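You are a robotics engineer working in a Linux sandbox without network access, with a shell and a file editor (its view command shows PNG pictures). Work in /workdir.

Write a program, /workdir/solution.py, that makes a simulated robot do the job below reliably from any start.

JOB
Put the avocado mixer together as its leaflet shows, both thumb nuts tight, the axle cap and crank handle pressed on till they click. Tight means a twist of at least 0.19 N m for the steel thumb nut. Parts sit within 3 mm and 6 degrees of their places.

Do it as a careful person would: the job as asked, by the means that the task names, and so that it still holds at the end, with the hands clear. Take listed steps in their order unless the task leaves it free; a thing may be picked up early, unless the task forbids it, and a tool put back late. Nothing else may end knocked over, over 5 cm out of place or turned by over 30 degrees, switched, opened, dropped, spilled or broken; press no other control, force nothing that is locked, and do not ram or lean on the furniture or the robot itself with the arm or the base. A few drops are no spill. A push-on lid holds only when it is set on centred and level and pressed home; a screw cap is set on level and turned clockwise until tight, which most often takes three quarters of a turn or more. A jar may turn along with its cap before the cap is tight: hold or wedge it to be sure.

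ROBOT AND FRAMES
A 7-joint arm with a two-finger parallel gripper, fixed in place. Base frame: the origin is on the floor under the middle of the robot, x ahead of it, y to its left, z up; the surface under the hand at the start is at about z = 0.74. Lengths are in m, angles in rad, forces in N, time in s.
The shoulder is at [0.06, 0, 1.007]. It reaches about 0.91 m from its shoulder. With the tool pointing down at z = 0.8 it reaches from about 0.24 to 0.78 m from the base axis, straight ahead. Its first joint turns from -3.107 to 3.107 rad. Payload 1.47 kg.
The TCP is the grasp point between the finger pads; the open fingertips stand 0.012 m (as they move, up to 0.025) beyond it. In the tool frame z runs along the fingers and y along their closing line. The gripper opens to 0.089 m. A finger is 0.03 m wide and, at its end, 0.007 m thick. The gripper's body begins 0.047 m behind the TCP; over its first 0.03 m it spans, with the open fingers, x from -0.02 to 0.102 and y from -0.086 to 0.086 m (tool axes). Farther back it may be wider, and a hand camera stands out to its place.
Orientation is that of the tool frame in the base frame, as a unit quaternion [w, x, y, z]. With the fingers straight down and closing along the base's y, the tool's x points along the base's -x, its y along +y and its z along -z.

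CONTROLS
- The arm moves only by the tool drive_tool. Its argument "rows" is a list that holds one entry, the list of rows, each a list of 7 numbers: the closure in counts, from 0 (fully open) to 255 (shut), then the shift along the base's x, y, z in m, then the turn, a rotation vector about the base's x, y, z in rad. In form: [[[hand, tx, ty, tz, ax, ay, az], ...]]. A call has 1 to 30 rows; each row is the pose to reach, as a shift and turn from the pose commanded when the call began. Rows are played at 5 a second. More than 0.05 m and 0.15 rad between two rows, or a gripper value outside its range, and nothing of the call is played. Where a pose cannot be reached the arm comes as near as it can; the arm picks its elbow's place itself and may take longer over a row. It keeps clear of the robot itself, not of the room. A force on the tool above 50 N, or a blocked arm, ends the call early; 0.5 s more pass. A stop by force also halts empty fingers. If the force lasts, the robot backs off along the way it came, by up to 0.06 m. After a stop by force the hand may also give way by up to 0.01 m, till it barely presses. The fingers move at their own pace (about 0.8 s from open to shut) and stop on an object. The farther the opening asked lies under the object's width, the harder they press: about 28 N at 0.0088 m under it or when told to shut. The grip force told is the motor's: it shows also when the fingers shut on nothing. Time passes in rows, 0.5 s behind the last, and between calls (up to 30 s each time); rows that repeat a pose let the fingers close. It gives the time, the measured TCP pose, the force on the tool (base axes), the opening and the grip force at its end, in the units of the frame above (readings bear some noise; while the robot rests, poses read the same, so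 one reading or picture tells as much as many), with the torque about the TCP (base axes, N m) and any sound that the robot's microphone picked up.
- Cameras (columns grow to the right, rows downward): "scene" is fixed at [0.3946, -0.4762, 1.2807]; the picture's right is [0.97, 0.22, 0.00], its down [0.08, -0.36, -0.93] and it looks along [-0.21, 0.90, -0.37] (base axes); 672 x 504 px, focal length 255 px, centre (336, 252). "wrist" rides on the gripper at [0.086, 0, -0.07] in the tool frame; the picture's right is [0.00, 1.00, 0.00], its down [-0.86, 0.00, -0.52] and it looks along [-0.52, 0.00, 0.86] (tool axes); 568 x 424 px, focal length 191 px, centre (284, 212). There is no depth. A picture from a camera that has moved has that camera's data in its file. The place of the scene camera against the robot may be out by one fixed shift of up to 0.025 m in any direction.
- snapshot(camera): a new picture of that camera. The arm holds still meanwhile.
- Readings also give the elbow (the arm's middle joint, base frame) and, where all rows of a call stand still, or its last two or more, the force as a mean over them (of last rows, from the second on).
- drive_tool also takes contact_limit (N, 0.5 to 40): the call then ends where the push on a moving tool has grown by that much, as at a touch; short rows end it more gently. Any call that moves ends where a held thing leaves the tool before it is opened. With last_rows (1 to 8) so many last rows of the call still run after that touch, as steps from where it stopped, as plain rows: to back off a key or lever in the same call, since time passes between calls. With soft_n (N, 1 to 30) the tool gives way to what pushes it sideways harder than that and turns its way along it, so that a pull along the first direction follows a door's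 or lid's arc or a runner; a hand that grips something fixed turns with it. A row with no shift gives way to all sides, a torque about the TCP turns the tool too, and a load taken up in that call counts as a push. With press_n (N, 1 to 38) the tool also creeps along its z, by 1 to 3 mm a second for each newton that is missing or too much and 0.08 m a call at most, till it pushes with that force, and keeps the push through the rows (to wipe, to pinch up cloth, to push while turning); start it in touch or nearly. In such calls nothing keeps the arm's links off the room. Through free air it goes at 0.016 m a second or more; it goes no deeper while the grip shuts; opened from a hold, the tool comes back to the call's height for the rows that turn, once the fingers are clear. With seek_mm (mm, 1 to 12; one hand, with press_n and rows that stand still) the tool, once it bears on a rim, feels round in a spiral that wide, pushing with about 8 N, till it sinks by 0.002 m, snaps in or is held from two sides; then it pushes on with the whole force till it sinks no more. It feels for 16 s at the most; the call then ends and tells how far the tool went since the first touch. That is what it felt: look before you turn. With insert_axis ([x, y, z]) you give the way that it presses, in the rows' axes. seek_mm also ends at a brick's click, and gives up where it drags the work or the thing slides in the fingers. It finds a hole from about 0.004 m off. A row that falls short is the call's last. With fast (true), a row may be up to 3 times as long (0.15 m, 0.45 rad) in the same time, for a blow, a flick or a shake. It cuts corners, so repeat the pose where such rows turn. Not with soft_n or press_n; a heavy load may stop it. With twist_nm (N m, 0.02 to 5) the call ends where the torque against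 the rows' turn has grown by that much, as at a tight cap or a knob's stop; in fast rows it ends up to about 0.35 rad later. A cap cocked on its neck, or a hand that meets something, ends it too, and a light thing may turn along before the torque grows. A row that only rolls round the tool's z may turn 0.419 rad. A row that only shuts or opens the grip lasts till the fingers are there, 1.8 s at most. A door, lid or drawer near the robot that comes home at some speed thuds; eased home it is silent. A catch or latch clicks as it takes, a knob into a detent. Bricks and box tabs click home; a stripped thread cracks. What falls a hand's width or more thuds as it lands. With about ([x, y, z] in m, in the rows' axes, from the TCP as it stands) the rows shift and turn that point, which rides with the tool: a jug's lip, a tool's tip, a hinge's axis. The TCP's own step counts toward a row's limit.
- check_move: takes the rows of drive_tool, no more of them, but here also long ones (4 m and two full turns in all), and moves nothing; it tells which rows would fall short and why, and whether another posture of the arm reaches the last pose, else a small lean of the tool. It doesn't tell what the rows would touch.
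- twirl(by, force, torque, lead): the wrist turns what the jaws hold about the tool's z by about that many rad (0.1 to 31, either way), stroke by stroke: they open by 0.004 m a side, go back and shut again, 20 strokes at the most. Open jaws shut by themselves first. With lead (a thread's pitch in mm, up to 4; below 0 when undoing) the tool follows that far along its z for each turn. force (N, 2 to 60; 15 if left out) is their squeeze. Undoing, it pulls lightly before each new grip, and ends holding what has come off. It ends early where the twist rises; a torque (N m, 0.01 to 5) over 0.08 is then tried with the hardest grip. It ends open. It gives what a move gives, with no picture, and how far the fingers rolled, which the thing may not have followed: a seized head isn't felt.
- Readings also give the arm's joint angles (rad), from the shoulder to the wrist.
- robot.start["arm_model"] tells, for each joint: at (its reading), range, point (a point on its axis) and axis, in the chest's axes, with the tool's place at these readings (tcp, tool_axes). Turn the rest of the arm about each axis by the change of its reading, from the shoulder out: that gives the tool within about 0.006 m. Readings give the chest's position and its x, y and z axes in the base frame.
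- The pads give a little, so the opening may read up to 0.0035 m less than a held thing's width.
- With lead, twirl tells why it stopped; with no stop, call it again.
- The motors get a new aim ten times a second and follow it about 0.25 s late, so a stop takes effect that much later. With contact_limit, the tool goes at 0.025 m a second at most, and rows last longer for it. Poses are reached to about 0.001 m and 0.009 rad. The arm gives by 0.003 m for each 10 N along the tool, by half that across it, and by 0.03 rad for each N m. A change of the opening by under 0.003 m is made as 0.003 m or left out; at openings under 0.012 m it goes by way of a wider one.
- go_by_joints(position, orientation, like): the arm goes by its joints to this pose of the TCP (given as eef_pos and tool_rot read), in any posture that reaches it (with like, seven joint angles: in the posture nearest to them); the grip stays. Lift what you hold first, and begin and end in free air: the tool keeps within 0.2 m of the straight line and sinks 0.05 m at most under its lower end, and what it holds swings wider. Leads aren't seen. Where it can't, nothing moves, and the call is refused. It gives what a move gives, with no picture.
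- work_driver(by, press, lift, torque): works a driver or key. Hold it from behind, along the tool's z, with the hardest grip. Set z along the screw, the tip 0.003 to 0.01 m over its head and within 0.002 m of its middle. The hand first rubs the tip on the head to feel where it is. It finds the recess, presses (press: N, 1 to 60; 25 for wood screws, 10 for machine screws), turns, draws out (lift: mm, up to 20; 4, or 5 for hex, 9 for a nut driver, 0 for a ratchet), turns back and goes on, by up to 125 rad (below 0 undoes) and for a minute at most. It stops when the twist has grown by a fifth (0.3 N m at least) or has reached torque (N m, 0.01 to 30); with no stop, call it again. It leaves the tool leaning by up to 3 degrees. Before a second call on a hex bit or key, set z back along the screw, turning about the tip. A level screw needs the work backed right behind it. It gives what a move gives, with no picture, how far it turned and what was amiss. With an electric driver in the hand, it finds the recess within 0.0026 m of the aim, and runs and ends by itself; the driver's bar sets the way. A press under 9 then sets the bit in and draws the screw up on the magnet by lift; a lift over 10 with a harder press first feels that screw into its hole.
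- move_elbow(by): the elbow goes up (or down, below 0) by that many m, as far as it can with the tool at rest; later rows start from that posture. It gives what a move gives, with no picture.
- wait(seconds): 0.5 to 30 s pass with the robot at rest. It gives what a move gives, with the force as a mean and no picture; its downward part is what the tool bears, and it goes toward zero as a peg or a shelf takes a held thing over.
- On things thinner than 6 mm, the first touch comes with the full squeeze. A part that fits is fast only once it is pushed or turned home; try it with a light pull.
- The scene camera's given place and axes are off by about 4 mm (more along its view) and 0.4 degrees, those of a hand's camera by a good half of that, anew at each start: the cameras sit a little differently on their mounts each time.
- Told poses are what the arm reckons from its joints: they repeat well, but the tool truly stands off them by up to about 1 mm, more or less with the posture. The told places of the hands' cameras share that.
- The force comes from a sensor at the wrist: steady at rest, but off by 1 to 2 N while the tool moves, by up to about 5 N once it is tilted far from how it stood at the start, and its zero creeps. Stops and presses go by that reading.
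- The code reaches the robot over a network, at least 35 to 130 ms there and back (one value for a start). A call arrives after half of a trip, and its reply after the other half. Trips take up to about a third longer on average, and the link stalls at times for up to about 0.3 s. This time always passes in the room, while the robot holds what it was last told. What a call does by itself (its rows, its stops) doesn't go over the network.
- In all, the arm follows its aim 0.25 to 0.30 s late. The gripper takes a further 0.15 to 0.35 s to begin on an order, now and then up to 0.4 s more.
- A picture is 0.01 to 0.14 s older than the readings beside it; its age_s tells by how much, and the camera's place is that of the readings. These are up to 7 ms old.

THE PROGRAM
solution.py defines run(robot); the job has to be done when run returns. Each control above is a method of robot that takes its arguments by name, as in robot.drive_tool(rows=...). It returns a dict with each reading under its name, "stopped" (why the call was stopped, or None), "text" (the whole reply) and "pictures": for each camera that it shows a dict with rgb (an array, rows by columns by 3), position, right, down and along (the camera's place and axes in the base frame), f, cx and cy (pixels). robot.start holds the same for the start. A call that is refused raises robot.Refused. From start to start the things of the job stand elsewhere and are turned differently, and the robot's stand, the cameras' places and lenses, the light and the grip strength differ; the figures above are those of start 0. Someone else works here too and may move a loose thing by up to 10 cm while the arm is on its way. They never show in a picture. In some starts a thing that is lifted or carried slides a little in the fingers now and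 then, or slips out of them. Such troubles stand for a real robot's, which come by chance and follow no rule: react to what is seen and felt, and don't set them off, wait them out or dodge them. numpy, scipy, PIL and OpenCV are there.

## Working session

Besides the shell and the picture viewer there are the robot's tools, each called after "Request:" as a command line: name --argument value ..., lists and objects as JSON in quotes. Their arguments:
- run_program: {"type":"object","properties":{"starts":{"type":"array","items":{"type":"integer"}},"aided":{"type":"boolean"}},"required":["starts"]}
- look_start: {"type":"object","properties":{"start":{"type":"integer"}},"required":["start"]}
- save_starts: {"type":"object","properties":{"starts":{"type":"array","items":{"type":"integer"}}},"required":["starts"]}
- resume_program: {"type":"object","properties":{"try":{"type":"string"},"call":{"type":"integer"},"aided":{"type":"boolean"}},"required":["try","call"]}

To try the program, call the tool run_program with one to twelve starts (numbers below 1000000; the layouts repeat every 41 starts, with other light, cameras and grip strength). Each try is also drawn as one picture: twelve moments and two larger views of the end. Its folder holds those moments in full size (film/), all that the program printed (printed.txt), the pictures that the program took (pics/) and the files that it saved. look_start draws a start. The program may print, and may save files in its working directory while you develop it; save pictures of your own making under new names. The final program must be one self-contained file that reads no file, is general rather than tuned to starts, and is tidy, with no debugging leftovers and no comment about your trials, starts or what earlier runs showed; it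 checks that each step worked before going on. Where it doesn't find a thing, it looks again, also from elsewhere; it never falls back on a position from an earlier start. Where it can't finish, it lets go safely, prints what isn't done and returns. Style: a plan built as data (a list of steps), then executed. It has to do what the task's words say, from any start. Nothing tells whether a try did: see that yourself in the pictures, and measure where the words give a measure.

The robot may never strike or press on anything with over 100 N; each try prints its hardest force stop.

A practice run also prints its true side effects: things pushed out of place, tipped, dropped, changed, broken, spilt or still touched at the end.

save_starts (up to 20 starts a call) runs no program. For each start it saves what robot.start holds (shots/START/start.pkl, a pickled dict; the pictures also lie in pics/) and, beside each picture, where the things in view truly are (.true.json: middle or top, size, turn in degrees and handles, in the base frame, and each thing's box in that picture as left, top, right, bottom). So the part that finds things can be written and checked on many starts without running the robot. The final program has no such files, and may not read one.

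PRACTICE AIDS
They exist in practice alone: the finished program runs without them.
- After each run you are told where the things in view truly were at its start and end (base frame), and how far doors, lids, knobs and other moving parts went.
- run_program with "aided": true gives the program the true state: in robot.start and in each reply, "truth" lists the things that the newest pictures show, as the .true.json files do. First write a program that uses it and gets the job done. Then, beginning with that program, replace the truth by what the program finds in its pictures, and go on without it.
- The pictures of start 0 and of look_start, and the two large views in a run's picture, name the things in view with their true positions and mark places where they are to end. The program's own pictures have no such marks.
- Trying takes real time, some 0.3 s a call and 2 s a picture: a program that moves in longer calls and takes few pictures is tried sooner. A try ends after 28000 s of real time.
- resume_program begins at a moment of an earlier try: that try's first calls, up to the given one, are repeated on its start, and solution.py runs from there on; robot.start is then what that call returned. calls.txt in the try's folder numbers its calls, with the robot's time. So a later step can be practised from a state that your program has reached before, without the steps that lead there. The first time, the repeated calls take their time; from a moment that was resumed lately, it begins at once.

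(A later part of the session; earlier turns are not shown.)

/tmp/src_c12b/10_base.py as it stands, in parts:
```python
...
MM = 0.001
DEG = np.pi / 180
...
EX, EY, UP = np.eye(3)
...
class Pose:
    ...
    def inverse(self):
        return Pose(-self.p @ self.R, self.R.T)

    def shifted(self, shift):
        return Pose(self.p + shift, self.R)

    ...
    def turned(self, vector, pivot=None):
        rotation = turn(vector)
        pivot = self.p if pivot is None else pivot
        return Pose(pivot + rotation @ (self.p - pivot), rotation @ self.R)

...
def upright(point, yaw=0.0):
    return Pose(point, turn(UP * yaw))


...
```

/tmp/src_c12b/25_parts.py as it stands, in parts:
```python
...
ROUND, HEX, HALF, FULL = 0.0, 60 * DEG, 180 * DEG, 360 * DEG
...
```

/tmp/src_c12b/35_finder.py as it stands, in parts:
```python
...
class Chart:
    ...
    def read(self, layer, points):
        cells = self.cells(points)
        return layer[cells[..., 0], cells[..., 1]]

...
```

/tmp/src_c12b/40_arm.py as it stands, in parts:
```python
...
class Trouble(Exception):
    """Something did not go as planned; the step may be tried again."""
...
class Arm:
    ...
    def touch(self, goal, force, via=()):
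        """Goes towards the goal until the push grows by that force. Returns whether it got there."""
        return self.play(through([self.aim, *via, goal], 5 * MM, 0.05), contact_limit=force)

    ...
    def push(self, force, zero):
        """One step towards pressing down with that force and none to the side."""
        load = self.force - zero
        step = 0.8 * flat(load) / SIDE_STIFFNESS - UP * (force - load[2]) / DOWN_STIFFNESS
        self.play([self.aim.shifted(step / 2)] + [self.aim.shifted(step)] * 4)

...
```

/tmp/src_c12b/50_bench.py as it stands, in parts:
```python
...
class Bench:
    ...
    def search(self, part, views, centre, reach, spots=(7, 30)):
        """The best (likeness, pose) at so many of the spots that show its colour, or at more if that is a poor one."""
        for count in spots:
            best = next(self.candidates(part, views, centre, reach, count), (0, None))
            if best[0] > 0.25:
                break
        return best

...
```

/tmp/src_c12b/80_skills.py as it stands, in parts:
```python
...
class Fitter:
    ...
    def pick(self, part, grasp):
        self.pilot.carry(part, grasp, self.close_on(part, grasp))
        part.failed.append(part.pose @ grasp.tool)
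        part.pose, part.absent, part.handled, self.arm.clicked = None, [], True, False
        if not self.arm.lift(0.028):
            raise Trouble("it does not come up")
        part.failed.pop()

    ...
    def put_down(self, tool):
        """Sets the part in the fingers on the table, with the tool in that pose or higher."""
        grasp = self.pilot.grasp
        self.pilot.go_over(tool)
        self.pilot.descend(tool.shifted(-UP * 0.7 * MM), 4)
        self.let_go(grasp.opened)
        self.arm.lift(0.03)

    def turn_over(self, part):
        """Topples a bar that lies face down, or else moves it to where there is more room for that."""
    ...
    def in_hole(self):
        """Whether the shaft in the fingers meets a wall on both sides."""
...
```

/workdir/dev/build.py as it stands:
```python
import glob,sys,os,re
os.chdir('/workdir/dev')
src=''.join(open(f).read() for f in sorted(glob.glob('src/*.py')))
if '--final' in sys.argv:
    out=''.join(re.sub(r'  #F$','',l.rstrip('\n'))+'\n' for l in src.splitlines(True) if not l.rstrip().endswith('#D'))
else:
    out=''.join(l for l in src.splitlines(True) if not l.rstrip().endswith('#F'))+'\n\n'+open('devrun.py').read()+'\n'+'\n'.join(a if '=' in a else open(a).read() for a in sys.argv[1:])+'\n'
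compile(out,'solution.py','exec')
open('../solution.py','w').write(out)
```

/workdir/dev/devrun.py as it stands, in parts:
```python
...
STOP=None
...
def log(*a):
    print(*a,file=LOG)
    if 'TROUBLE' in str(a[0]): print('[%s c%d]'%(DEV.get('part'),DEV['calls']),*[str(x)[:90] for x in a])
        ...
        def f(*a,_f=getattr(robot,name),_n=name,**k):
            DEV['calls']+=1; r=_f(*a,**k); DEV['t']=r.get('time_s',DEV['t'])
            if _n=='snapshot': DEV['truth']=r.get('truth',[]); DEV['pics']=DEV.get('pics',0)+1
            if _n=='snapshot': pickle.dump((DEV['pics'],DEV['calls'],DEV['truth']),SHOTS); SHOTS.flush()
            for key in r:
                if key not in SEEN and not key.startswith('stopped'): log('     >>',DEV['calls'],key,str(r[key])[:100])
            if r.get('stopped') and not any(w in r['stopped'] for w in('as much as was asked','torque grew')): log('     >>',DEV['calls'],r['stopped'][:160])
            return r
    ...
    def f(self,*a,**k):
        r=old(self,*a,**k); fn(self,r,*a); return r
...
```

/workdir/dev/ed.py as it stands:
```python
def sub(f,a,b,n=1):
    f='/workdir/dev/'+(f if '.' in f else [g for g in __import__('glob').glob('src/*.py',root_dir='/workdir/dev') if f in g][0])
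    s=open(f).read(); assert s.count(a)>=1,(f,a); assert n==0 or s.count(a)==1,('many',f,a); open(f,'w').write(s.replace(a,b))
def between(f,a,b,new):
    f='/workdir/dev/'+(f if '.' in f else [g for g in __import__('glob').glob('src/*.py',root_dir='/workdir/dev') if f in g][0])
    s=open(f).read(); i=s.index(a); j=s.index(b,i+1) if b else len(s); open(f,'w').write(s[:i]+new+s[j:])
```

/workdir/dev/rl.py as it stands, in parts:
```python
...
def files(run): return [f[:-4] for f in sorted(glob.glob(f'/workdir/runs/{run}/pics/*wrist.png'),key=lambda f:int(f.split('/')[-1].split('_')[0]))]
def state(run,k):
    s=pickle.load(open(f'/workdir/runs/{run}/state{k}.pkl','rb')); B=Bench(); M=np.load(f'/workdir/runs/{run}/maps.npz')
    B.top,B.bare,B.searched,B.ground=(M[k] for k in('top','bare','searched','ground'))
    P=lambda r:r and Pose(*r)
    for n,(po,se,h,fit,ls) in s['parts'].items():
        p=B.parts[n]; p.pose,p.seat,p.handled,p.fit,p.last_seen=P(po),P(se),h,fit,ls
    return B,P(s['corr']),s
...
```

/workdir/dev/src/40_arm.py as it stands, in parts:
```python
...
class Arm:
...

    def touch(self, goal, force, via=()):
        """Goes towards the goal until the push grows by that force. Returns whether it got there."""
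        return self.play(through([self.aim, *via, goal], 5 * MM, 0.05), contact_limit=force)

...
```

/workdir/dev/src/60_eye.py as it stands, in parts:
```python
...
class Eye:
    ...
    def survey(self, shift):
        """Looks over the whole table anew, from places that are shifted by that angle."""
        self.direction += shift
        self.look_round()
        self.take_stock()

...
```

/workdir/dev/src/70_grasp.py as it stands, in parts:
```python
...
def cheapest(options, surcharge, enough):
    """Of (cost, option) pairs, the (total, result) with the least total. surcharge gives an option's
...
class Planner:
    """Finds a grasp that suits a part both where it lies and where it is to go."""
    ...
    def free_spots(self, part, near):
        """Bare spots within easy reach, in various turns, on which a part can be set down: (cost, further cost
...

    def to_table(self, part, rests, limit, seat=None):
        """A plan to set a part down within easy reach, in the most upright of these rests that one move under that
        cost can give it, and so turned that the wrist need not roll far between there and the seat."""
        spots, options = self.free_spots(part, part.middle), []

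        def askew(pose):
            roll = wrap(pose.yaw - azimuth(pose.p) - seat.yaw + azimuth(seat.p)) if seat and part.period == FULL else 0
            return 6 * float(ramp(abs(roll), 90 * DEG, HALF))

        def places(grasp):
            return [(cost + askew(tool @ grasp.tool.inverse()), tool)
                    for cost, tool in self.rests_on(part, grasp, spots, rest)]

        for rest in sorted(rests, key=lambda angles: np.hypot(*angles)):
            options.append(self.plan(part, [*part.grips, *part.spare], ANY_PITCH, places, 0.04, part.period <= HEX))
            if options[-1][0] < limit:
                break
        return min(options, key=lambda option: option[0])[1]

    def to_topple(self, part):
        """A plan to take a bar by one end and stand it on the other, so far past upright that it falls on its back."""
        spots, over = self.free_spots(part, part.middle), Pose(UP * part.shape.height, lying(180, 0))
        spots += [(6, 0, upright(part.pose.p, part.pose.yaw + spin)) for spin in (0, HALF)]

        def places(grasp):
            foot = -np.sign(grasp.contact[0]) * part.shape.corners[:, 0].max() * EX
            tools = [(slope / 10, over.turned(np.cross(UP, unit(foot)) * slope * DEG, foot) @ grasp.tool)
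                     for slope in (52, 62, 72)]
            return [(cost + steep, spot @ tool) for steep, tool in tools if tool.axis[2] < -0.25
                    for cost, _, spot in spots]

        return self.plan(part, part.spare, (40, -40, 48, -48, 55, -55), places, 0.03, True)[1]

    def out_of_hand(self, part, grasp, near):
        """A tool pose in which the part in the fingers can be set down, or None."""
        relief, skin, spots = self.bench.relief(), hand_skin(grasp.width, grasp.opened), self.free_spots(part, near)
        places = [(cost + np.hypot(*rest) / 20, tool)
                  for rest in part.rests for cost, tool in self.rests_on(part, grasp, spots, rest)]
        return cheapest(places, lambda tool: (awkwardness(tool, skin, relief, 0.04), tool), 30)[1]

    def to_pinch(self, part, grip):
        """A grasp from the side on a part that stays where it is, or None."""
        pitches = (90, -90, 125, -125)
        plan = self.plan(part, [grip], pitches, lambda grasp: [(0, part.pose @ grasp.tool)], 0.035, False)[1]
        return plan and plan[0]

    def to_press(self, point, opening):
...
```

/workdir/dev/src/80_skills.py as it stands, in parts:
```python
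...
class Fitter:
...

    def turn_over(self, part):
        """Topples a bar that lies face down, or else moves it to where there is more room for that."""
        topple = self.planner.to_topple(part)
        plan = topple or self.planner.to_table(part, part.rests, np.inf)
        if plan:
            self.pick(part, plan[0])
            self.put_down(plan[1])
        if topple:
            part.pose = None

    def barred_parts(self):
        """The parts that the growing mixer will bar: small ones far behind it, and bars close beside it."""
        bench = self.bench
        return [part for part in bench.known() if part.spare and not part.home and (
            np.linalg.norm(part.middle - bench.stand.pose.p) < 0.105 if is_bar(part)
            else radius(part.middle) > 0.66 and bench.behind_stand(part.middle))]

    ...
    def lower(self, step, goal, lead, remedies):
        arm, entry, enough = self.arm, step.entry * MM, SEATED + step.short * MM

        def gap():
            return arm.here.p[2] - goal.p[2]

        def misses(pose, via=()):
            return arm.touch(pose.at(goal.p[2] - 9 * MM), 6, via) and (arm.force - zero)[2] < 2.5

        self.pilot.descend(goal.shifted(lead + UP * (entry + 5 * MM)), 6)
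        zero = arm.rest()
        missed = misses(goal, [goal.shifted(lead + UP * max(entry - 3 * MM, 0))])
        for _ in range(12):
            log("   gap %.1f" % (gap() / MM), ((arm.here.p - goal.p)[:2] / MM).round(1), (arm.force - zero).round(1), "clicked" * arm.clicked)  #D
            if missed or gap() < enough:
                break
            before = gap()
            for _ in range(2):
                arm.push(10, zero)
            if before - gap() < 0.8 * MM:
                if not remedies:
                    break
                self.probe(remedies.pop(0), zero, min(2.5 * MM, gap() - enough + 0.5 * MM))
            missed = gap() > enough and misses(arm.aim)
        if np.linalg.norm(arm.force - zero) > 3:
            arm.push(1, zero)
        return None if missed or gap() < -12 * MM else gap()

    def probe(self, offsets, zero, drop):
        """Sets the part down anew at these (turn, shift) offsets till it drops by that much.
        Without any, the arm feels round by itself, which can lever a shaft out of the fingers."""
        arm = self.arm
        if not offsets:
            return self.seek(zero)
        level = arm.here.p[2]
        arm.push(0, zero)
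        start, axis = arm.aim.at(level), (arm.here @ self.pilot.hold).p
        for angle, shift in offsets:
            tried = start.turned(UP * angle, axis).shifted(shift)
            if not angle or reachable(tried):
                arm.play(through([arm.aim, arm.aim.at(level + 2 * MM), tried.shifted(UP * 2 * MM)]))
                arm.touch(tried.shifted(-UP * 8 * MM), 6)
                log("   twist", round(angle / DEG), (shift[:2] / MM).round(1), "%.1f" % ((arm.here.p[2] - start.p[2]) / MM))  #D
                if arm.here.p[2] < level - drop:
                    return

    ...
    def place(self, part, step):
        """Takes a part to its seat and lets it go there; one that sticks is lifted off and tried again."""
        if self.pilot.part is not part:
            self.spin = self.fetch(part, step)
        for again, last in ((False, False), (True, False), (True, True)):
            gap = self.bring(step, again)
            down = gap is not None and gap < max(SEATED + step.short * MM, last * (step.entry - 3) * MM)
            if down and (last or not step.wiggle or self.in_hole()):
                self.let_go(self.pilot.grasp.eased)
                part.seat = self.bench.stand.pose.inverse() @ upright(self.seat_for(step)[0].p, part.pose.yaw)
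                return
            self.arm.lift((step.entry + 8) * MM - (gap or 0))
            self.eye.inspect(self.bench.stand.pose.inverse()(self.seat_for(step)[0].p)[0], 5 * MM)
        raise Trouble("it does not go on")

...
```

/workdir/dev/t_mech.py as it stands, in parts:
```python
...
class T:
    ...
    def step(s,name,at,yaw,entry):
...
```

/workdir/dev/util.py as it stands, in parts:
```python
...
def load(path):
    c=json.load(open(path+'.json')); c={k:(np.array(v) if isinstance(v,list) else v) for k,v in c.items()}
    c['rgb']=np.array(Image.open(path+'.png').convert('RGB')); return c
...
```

```bash
cd /workdir/dev; sed -n '/== 3 gear deck/,/== 4/p' ../runs/055_start87/log.txt | grep -v -E "there\?|search|out of reach|stand " | cut -c1-105 | head -64
```

```text
== 3 gear deck call 192 t=359 cpu=1
   seated? 0.11 0.13 [-0.2 -2.3  2.9] [ 0.1 -0.9 15. ] tilt 0.6
   marks 0.05
   located c204 p46 [0.359 0.354 0.761] r 0.46 fit 0.59 
   plan gear deck 6 inf
   plan gear deck 31 4.9 pitch 0 44 [-70.   0.   7.] roll 62 -31
   picked w 44.3 [-0.1  0.   0.2] [ 0.1  0.3 -0.5]
   marks 0.05
   located c217 p49 [0.589 0.266 0.746] r 0.59 fit 0.58 
   plan gear deck 6 inf
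   plan gear deck 31 0.1 pitch 0 44 [0. 0. 7.] roll -26 -27
   picked w 44.0 [ 0.  -0.  -0.2] [ 0.2  0.4 -0.6]
   marks 0.04
   located c230 p52 [0.588 0.267 0.746] r 0.59 fit 0.57 
   plan gear deck 6 inf
   plan gear deck 31 0.1 pitch 0 44 [0. 0. 7.] roll -26 -27
   picked w 44.0 [ 0.3  0.  -0.4] [-0.   0.5 -0.6]
   marks 0.04
   located c243 p55 [0.588 0.266 0.746] r 0.59 fit 0.53 
   plan gear deck 6 inf
   plan gear deck 31 0.1 pitch 0 44 [0. 0. 7.] roll -27 -27
   picked w 44.0 [ 0.2  0.  -0.4] [ 0.1  0.1 -0.8]
   marks 0.05
   located c256 p58 [0.589 0.266 0.746] r 0.59 fit 0.58 
   plan gear deck 6 inf
   plan gear deck 31 0.1 pitch 0 44 [0. 0. 7.] roll -27 -27
   picked w 44.0 [-0.2 -0.  -0.1] [-0.2  0.6 -0.7]
  TROUBLE there is no way to take it to its place
   marks 0.04
   located c270 p61 [0.588 0.266 0.746] r 0.59 fit 0.55 
   plan gear deck 6 inf
   plan gear deck 31 0.1 pitch 0 44 [0. 0. 7.] roll -27 -27
   picked w 44.0 [ 0.2 -0.  -0. ] [-0.1  0.5  0.6]
   marks 0.04
   located c283 p64 [0.588 0.266 0.746] r 0.59 fit 0.55 
   plan gear deck 6 inf
   plan gear deck 31 0.1 pitch 0 44 [0. 0. 7.] roll -27 -27
   picked w 44.0 [-0.2  0.  -0.5] [-0.   0.4 -0.8]
   marks 0.05
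   located c296 p67 [0.588 0.265 0.746] r 0.59 fit 0.48 
   plan gear deck 6 inf
   plan gear deck 31 0.1 pitch 0 44 [0. 0. 7.] roll -27 -27
   picked w 44.0 [ 0.3 -0.  -0. ] [ 0.1  0.6 -0.9]
   marks 0.05
   located c309 p70 [0.588 0.266 0.746] r 0.59 fit 0.57 
   plan gear deck 6 inf
   plan gear deck 31 0.1 pitch 0 44 [0. 0. 7.] roll -27 -27
   picked w 44.0 [ 0.  -0.  -0.3] [-0.2  0.3 -0.8]
     >> 314 stopped in row 6: the held thing left the tool; the commanded pose is now the measured one
  TROUBLE it slipped out of the fingers
   marks 0.05
   located c320 p73 [0.589 0.266 0.746] r 0.59 fit 0.58 
   plan gear deck 6 inf
   plan gear deck 31 2.2 pitch 0 44 [0. 0. 7.] roll 153 -27
   picked w 44.0 [-0.2 -0.  -0.7] [-0.2  0.3 -0.8]
   marks 0.05
   located c333 p76 [0.589 0.266 0.746] r 0.59 fit 0.56 
   plan gear deck 6 inf
   plan gear deck 31 2.3 pitch 0 44 [0. 0. 7.] roll 153 -27
   picked w 44.0 [ 0.1 -0.   0.1] [-0.1  0.5 -0.7]
   marks 0.04
   located c346 p79 [0.59  0.266 0.746] r 0.59 fit 0.58 
   plan gear deck 6 inf
   plan gear deck 31 2.3 pitch 0 44 [0. 0. 7.] roll 154 -27
```

```bash
cd /workdir/dev; sed -n '/== 3 gear deck/,/== 4/p' ../runs/055_start87/log.txt | grep -v -E "there\?|out of reach|stand " | cut -c1-105 | tail -22
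```

```text
  TROUBLE it slipped out of the fingers
   search gear deck 0.56
   marks 0.04
   located c358 p82 [0.589 0.269 0.746] r 0.59 fit 0.58 
   plan gear deck 6 19.1 pitch 40 44 [100.   0.   9.] roll 70 -89
   picked w 44.0 [-0.4  0.  -0.1] [-0.8  0.3 -1. ]
   search gear deck 0.60
   marks 0.80
   located c375 p87 [0.577 0.289 0.746] r 0.59 fit 0.65 
   plan gear deck 7 1.2 pitch 0 44 [0. 0. 7.] roll -85 46
   picked w 44.0 [-0.3 -0.  -0.4] [ 0.  -0.  -0.9]
   hold 0.64 0.44 [0. 0. 3.] [0. 0. 0.] 
   in hand c382 p89 
   hold 0.60 0.43 [ 0. -0.  3.] [0. 0. 0.] 
   in hand c388 p92 
   gap 54.0 [-0.1 -0. ] [0.3 0.3 0.3] 
   twist 0 [1.4 0. ] 0.0
   twist 0 [0.7 1.2] 0.1
   twist 0 [-0.7  1.2] -8.2
   gap 0.4 [-0.7  1.2] [-0.  -0.4  1.9] 
   seated? 0.67 0.67 [ 0.1  0.  -0.1] [ 0.1  0.  -0.1] tilt 0.4
== 4 bushing call 407 t=756 cpu=32
```

```bash
cd /workdir/dev; sed -n '/== 5 short/,/does not sit/p' ../runs/055_start87/log.txt | grep -v -E "there\?|out of reach|stand " | awk '!/twist/ || ++n%5==1' | cut -c1-100 | head -40
```

```text
== 5 short axle call 442 t=811 cpu=34
   located c446 p102 [0.582 0.085 0.773] r 0.53 fit 0.54 
   plan short axle 7 0.4 pitch 0 8 [ 0.   0.  44.5] roll -19 4
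   picked w 8.1 [-0.4 -0.   0.3] [-0.1  0.3 -1. ]
   hold 0.47 0.46 [ 0.  0. -5.] [0. 0. 0.] 
   in hand c453 p104 
   gap 10.1 [1.1 0.3] [0.2 0.1 1. ] 
   twist 0 [1.4 0. ] -0.3
   twist 0 [ 0.7 -1.2] -1.0
   twist 0 [-2.3  1.6] -2.5
   gap 7.2 [-2.6 -0.1] [0.3 0.1 0.1] 
   hold 0.23 0.31 [0. 0. 6.] [-0. 13. -0.] 
   hold 0.22 0.29 [0. 0. 5.] [0. 0. 0.] again
   in hand c496 p108 
   gap 0.9 [0.2 0.6] [ 0.3 -0.2  0.2] 
   wiggle [ 0.1 -0.2]
   hold 0.26 0.28 [ 0. -0. -0.] [ -0. -10.   0.] 
   in hand c509 p111 
   gap 1.0 [0.5 0.6] [-0.1  0.1 -0.2] 
   seated? 0.18 0.21 [ 0.1 -0.1  2.5] [ 0.4 -1.3 72.2] tilt 1.8
  TROUBLE it does not sit in its place
```

```bash
cd /workdir/dev; cat > q18.py <<'E'
from rl import *
run='055_start87'; fs=[f for f in files(run) if not f.split('/')[-1].startswith('000')]
first=pickle.load(open(f'/workdir/runs/{run}/state3.pkl','rb'))['pics']+1
ims=[cv2.resize(cv2.imread(fs[k-first]+'.png')[150:310,204:364],None,fx=2,fy=2,interpolation=cv2.INTER_CUBIC) for k in (104,107,111)]
ims.append(cv2.resize(cv2.imread(fs[106-first]+'.png')[30:270,164:404],(320,320),interpolation=cv2.INTER_CUBIC))
cv2.imwrite('/tmp/a.png',np.hstack(ims))
E
python q18.py
```

```text
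(no output)
```

View /tmp/a.png

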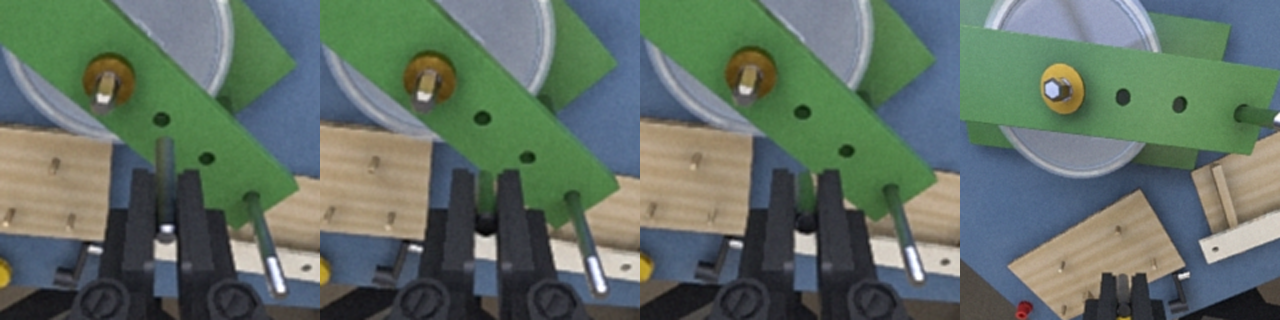

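```bash
cd /workdir/dev; cat > e_tmp.py <<'E'
from ed import *
sub('skills','if down and (last or not step.wiggle or self.in_hole()):','if down and (not step.wiggle or self.in_hole()):')
sub('skills','''                arm.push(10, zero)
            if before''','''                arm.push(5 if step.wiggle else 10, zero)
            if before''')
sub('skills','''                arm.touch(tried.shifted(-UP * 8 * MM), 6)''','''                arm.touch(tried.shifted(-UP * 8 * MM), 4 if self.pilot.part.home else 6, stride=2.5 * MM)''')
sub('arm','''    def touch(self, goal, force, via=()):''','''    def touch(self, goal, force, via=(), stride=5 * MM):''')
sub('arm','''goal], 5 * MM, 0.05), contact''','''goal], stride, 0.05), contact''')
sub('grasp','''    def to_table(self, part, rests, limit, seat=None):''','''    def to_table(self, part, rests, limit, seat=None, spots=None):''')
sub('grasp','''        spots, options = self.free_spots(part, part.middle), []''','''        spots, options = spots or self.free_spots(part, part.middle), []''')
sub('grasp','''        """A plan to take a bar by one end and stand it on the other, so far past upright that it falls on its back."""''','''        """The cost and a plan to take a bar by one end and stand it on the other, past upright, so that it topples."""''')
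sub('grasp','''places, 0.03, True)[1]

    def out_of_hand(''','''places, 0.03, True)

    def to_toppling_site(self, part):
        """A plan to set a bar down where there is room to topple it, or None."""
        kept, spots = part.pose, self.free_spots(part, part.middle)

        def toppling(spot):
            part.pose = spot
            cost, part.pose = self.to_topple(part)[0], kept
            return cost, [(0, 0, spot.turned(UP * spin)) for spin in (0, HALF)]

        sites = cheapest([(cost, spot) for cost, _, spot in spots if spot.R[1, 0] > -0.01], toppling, 5)[1]
        return sites and self.to_table(part, part.rests, np.inf, spots=sites)

    def out_of_hand(''')
between('skills','    def turn_over','    def barred_parts','''    def turn_over(self, part):
        """Topples a bar that lies face down, or else moves it to where there is room for that."""
        topple = self.planner.to_topple(part)[1]
        plan = topple or self.planner.to_toppling_site(part)
        if not plan:
            self.eye.survey(4 * DEG)
            raise Trouble("there is no room to turn it over")
        self.pick(part, plan[0])
        self.put_down(plan[1])
        part.pose = None if topple else part.pose

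''')
E
python e_tmp.py; python build.py; cp -r src /tmp/src_c12c
cat > q17.py <<'E'
from rl import *
import time,tf; tf.log=log=lambda *a:None
from multiprocessing import Pool
def one(run):
    cv2.setNumThreads(1); B,c,s=state(run,3); d=B.parts['gear deck']; P=Planner(B); t=time.process_time()
    if '87' in run: d.pose=upright(np.array([.359,.354,.755]),103*DEG)
    a=P.to_topple(d)[0]; pl=P.to_toppling_site(d); b=np.inf
    if pl: d.pose=(pl[1]@pl[0].tool.inverse()).shifted(np.array([.001,.001,0])); b=P.to_topple(d)[0]
    return '%s here %.0f site %.0f cpu %.0f'%(run[9:],a,b,time.process_time()-t)
with Pool(2) as p:
    for r in p.imap(one,['050_start87']+[d.split('/')[-1] for d in sorted(glob.glob('/workdir/runs/048_*'))]): print('R',r,flush=True)
E
timeout 570 python q17.py 2>&1 | grep -v "^   "
```

```text
R 87 here inf site 16 cpu 12
R 100 here 17 site 18 cpu 6
R 103 here 16 site 15 cpu 11
R 106 here 21 site inf cpu 1
R 109 here 18 site 15 cpu 7
R 82 here 16 site 18 cpu 12
R 85 here 18 site 17 cpu 9
R 88 here 16 site 17 cpu 9
R 91 here 16 site 17 cpu 13
R 94 here 16 site 16 cpu 10
R 97 here 16 site 15 cpu 17
```

```bash
cd /workdir/dev; python build.py 'LOST=("050_start87/state3.pkl",(.38,.34,.95))' STOP=7 TRIES=3
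```

```text
(no output)
```

Request:
resume_program --try "050_start87" --call 204

```text
start 87: the program ran to its end; ended at 643 s after 149 calls; force stops 0; side effects: none; picture: runs/056_start87/film.png
truly, at the start (base frame, m): mixer stand middle [0.504, 0.396, 0.831], turned -127.0 degrees; mixer bowl middle [0.486, 0.624, 0.778], turned -147.0 degrees; splash guard middle [0.579, 0.246, 0.751], turned 39.0 degrees; mashing paddle middle [0.22, 0.442, 0.82], turned -45.0 degrees; gear deck middle [0.413, 0.231, 0.761], turned -50.0 degrees; top plate middle [0.356, 0.183, 0.758], turned -50.0 degrees; short axle middle [0.582, 0.084, 0.772], turned -24.0 degrees; crank axle middle [0.626, 0.064, 0.791], turned -24.0 degrees; brass bushing middle [0.324, 0.114, 0.749], turned 69.0 degrees; small gear middle [0.119, 0.489, 0.75], turned 92.0 degrees; double gear middle [0.127, 0.326, 0.758], turned -118.0 degrees; drive gear middle [0.068, 0.391, 0.758], turned 10.0 degrees; spacer sleeve middle [0.816, 0.133, 0.759], turned 176.0 degrees; spacer sleeve middle [0.458, 0.058, 0.759], turned 102.0 degrees; crank arm middle [0.208, 0.274, 0.749], turned 34.0 degrees; steel thumb nut middle [0.607, -0.044, 0.747], turned -173.0 degrees
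truly, at the end (base frame, m): mixer stand middle [0.422, 0.442, 0.831], turned -83.0 degrees; mixer bowl middle [0.422, 0.443, 0.788], turned -68.0 degrees; splash guard middle [0.422, 0.443, 0.831], turned 61.0 degrees; mashing paddle middle [0.422, 0.442, 0.824], turned -83.0 degrees; gear deck middle [0.422, 0.442, 0.858], turned -83.0 degrees; top plate middle [0.356, 0.183, 0.758], turned -50.0 degrees; short axle middle [0.426, 0.41, 0.88], turned 37.0 degrees; crank axle middle [0.43, 0.378, 0.899], turned 36.0 degrees; brass bushing middle [0.422, 0.442, 0.863], turned 76.0 degrees; small gear middle [0.119, 0.489, 0.75], turned 92.0 degrees; double gear middle [0.127, 0.326, 0.758], turned -118.0 degrees; drive gear middle [0.068, 0.391, 0.758], turned 10.0 degrees; spacer sleeve middle [0.458, 0.058, 0.759], turned 102.0 degrees; crank arm middle [0.208, 0.274, 0.749], turned 34.0 degrees; peg board middle [0.224, 0.398, 0.754], turned -45.0 degrees; plate rest middle [0.383, 0.206, 0.747], turned -50.0 degrees
```

```bash
cd /workdir/dev; d=$(ls -d ../runs/*_start87 | tail -1); echo $d; grep -v -E "there\?|out of reach|stand |press|search|in hand|seat c" $d/log.txt | awk '!/twist/ || ++n%5==1' | grep -v "plan gear deck 6 inf" | cut -c1-90 | head -64; python build.py STOP=1 TRIES=3
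```

```text
../runs/056_start87
resumed /workdir/runs/050_start87/state3.pkl
== 3 gear deck call 192 t=359 cpu=1
   seated? 0.11 0.13 [-0.1 -2.2  3. ] [-0.4 -0.1 69.1] tilt 0.7
   marks 0.04
   located c204 p46 [0.359 0.354 0.761] r 0.46 fit 0.58 
   plan gear deck 6 17.2 pitch 40 44 [-100.     0.     7.8] roll 72 64
   plan gear deck 6 19.1 pitch 40 44 [-100.    0.    9.] roll 73 -89
   plan gear deck 6 15.9 pitch 55 44 [-100.     0.     7.8] roll 104 -83
   plan gear deck 6 16.6 pitch 40 44 [100.    0.    7.8] roll -90 -83
   plan gear deck 6 16.5 pitch 55 44 [100.   0.   9.] roll -85 99
   plan gear deck 31 4.3 pitch 0 44 [70.  0.  7.] roll 62 -95
   picked w 44.3 [-0.2 -0.  -0.1] [-0.4  0.6 -0.8]
   marks 0.04
   located c217 p49 [0.589 0.266 0.746] r 0.59 fit 0.59 
   plan gear deck 6 15.9 pitch 55 44 [100.    0.    7.8] roll 104 -83
   picked w 44.0 [-0.1  0.  -0. ] [ 0.3  0.5 -1.1]
   marks 0.82
   located c234 p54 [0.577 0.282 0.746] r 0.59 fit 0.67 
   plan gear deck 7 1.2 pitch 0 44 [0. 0. 7.] roll -89 46
   picked w 44.0 [0.4 0.  0.5] [-0.2  0.5 -0.8]
   hold 0.62 0.41 [-0.  0.  3.] [0. 0. 0.] 
   hold 0.66 0.42 [ 0. -0.  3.] [0. 0. 0.] 
   gap 50.0 [-0.4  0.4] [-0.2  1.1 -0.3] 
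   gap 5.1 [-0.4  0.2] [ 0.2  0.1 -0. ] 
   gap -0.9 [-0.1  0.3] [ 0.3 -1.1  1.6] 
   seated? 0.66 0.66 [ 0.4 -0.1 -1. ] [ 0.4 -0.1 -1. ] tilt 0.5
== 4 bushing call 262 t=517 cpu=17
pulls 5 []
   located c266 p63 [0.324 0.114 0.749] r 0.29 fit 0.69 
   plan bushing 7 1.8 pitch 0 22 [ 0.   0.  14.8] roll 21 1
   picked w 22.0 [-0.1 -0.   0.1] [-0.1  0.5 -1.1]
   hold 0.54 0.51 [-0.  0.  0.] [ 0. -3.  0.] 
   gap 4.7 [0.1 0.6] [ 0.3 -0.1 -0.8] 
   seated? 0.71 0.71 [ 0.8 -0.4  0. ] [ 0.8 -0.4  0.4] tilt 0.9
== 5 short axle call 295 t=569 cpu=19
   located c299 p69 [0.582 0.085 0.773] r 0.53 fit 0.55 
   plan short axle 7 0.5 pitch 0 8 [ 0.   0.  44.5] roll -19 4
   picked w 8.1 [0.3 0.  0.1] [-0.1  0.4 -1.2]
   hold 0.43 0.44 [ 0.  0. -4.] [0. 0. 0.] 
   gap 0.1 [0.1 0.6] [-0.5 -0.3  0.9] 
   wiggle [ 1.3 -2.2]
   seated? 0.56 0.54 [ 0.2  0.6 -0.2] [0.3 0.8 0.5] tilt 0.9
== 6 crank axle call 318 t=605 cpu=20
   located c322 p75 [0.626 0.065 0.792] r 0.57 fit 0.45 
   plan crank axle 7 0.5 pitch 0 8.66 [ 0.  0. 72.] roll -4 21
   picked w 8.7 [ 0.3  0.  -0.1] [-0.1  0.7 -1.2]
   hold 0.42 0.44 [0. 0. 3.] [0. 0. 0.] 
   gap 0.6 [-0.2  0.3] [0.2 0.2 1.2] 
   wiggle [ 0.9 -2.6]
   seated? 0.40 0.37 [-0.  -0.2 -1. ] [-0.   0.3  1.5] tilt 0.3
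== 7 small gear call 341 t=643 cpu=22
```

Request:
run_program --starts '[83]'

```text
start 83: the program ran to its end; ended at 213 s after 103 calls; force stops 0; side effects: none; picture: runs/057_start83/film.png
truly, at the start (base frame, m): mixer stand middle [0.644, 0.439, 0.831], turned -97.0 degrees; mixer bowl middle [0.461, 0.562, 0.778], turned 47.0 degrees; splash guard middle [0.754, 0.16, 0.751], turned -43.0 degrees; mashing paddle middle [0.291, 0.442, 0.82], turned -45.0 degrees; gear deck middle [0.538, 0.249, 0.756], turned -36.0 degrees; top plate middle [0.454, 0.2, 0.758], turned -56.0 degrees; short axle middle [0.608, 0.077, 0.772], turned -48.0 degrees; crank axle middle [0.64, 0.042, 0.791], turned -48.0 degrees; brass bushing middle [0.594, 0.024, 0.749], turned 138.0 degrees; small gear middle [0.208, 0.338, 0.75], turned -107.0 degrees; double gear middle [0.298, 0.546, 0.758], turned 64.0 degrees; drive gear middle [0.15, 0.466, 0.758], turned -179.0 degrees; spacer sleeve middle [0.652, -0.02, 0.759], turned -43.0 degrees; spacer sleeve middle [0.6, -0.053, 0.759], turned -142.0 degrees; crank arm middle [0.254, 0.263, 0.755], turned -60.0 degrees; steel thumb nut middle [0.374, 0.152, 0.747], turned -92.0 degrees
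truly, at the end (base frame, m): mixer stand middle [0.548, 0.392, 0.831], turned -55.0 degrees; mixer bowl middle [0.547, 0.391, 0.788], turned -38.0 degrees; splash guard middle [0.754, 0.16, 0.751], turned -43.0 degrees; mashing paddle middle [0.291, 0.442, 0.82], turned -45.0 degrees; gear deck middle [0.538, 0.249, 0.756], turned -36.0 degrees; top plate middle [0.454, 0.2, 0.758], turned -56.0 degrees; short axle middle [0.608, 0.077, 0.772], turned -48.0 degrees; crank axle middle [0.64, 0.042, 0.791], turned -48.0 degrees; brass bushing middle [0.594, 0.024, 0.749], turned 138.0 degrees; small gear middle [0.208, 0.338, 0.75], turned -107.0 degrees; double gear middle [0.298, 0.546, 0.758], turned 64.0 degrees; drive gear middle [0.15, 0.466, 0.758], turned -179.0 degrees; spacer sleeve middle [0.652, -0.02, 0.759], turned -43.0 degrees; spacer sleeve middle [0.6, -0.053, 0.759], turned -142.0 degrees; crank arm middle [0.254, 0.263, 0.755], turned -60.0 degrees; steel thumb nut middle [0.374, 0.152, 0.747], turned -92.0 degrees
```

```bash
cd /workdir/dev; cat > q19.py <<'E'
import glob,re,sys,collections,numpy as np
S=collections.defaultdict(list)
for f in sum((glob.glob(f'/workdir/runs/{r}_start*/log.txt') for r in sys.argv[1:]),[]):
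    for blk in open(f).read().split('\n== ')[1:]:
        name=' '.join(blk.split(' call')[0].split()[1:]); m=re.search(r'\n   gap (\S+) \[([^\]]*)\]',blk)
        if m: S[name].append([float(m[1]),*map(float,m[2].split()),'twist' in blk or 'seek' in blk])
for n,v in S.items():
    v=np.array(v); print('%-14s n %d mean %s sd %s remedies %d'%(n,len(v),v[:,1:3].mean(0).round(2),v[:,1:3].std(0).round(2),v[:,3].sum()))
E
python q19.py 044 048 050
```

```text
bowl           n 33 mean [0.2  0.35] sd [0.52 0.36] remedies 3
paddle         n 33 mean [0.35 0.31] sd [0.36 0.36] remedies 2
splash guard   n 33 mean [0.4  0.25] sd [0.34 0.33] remedies 2
gear deck      n 33 mean [0.24 0.18] sd [0.26 0.35] remedies 12
bushing        n 33 mean [0.19 0.1 ] sd [0.36 0.36] remedies 4
short axle     n 33 mean [0.3  0.22] sd [0.28 0.36] remedies 4
crank axle     n 30 mean [0.31 0.21] sd [0.25 0.32] remedies 3
small gear     n 30 mean [0.25 0.26] sd [0.33 0.25] remedies 2
double gear    n 30 mean [0.1  0.15] sd [0.33 0.34] remedies 1
drive gear     n 30 mean [0.29 0.21] sd [0.26 0.35] remedies 1
first sleeve   n 30 mean [0.12 0.12] sd [0.26 0.39] remedies 4
second sleeve  n 30 mean [0.15 0.03] sd [0.31 0.39] remedies 3
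top plate      n 30 mean [0.19 0.09] sd [0.32 0.27] remedies 12
first nut      n 30 mean [ 0.18 -0.06] sd [0.46 0.41] remedies 7
second nut     n 30 mean [ 0.16 -0.1 ] sd [0.42 0.48] remedies 6
crank arm      n 28 mean [0.15 0.05] sd [0.33 0.26] remedies 1
handle         n 28 mean [-0.07  0.89] sd [0.44 0.51] remedies 1
cap            n 27 mean [0.44 0.14] sd [0.31 0.33] remedies 3
```

```bash
cd /workdir/dev; python build.py
```

```text
(no output)
```

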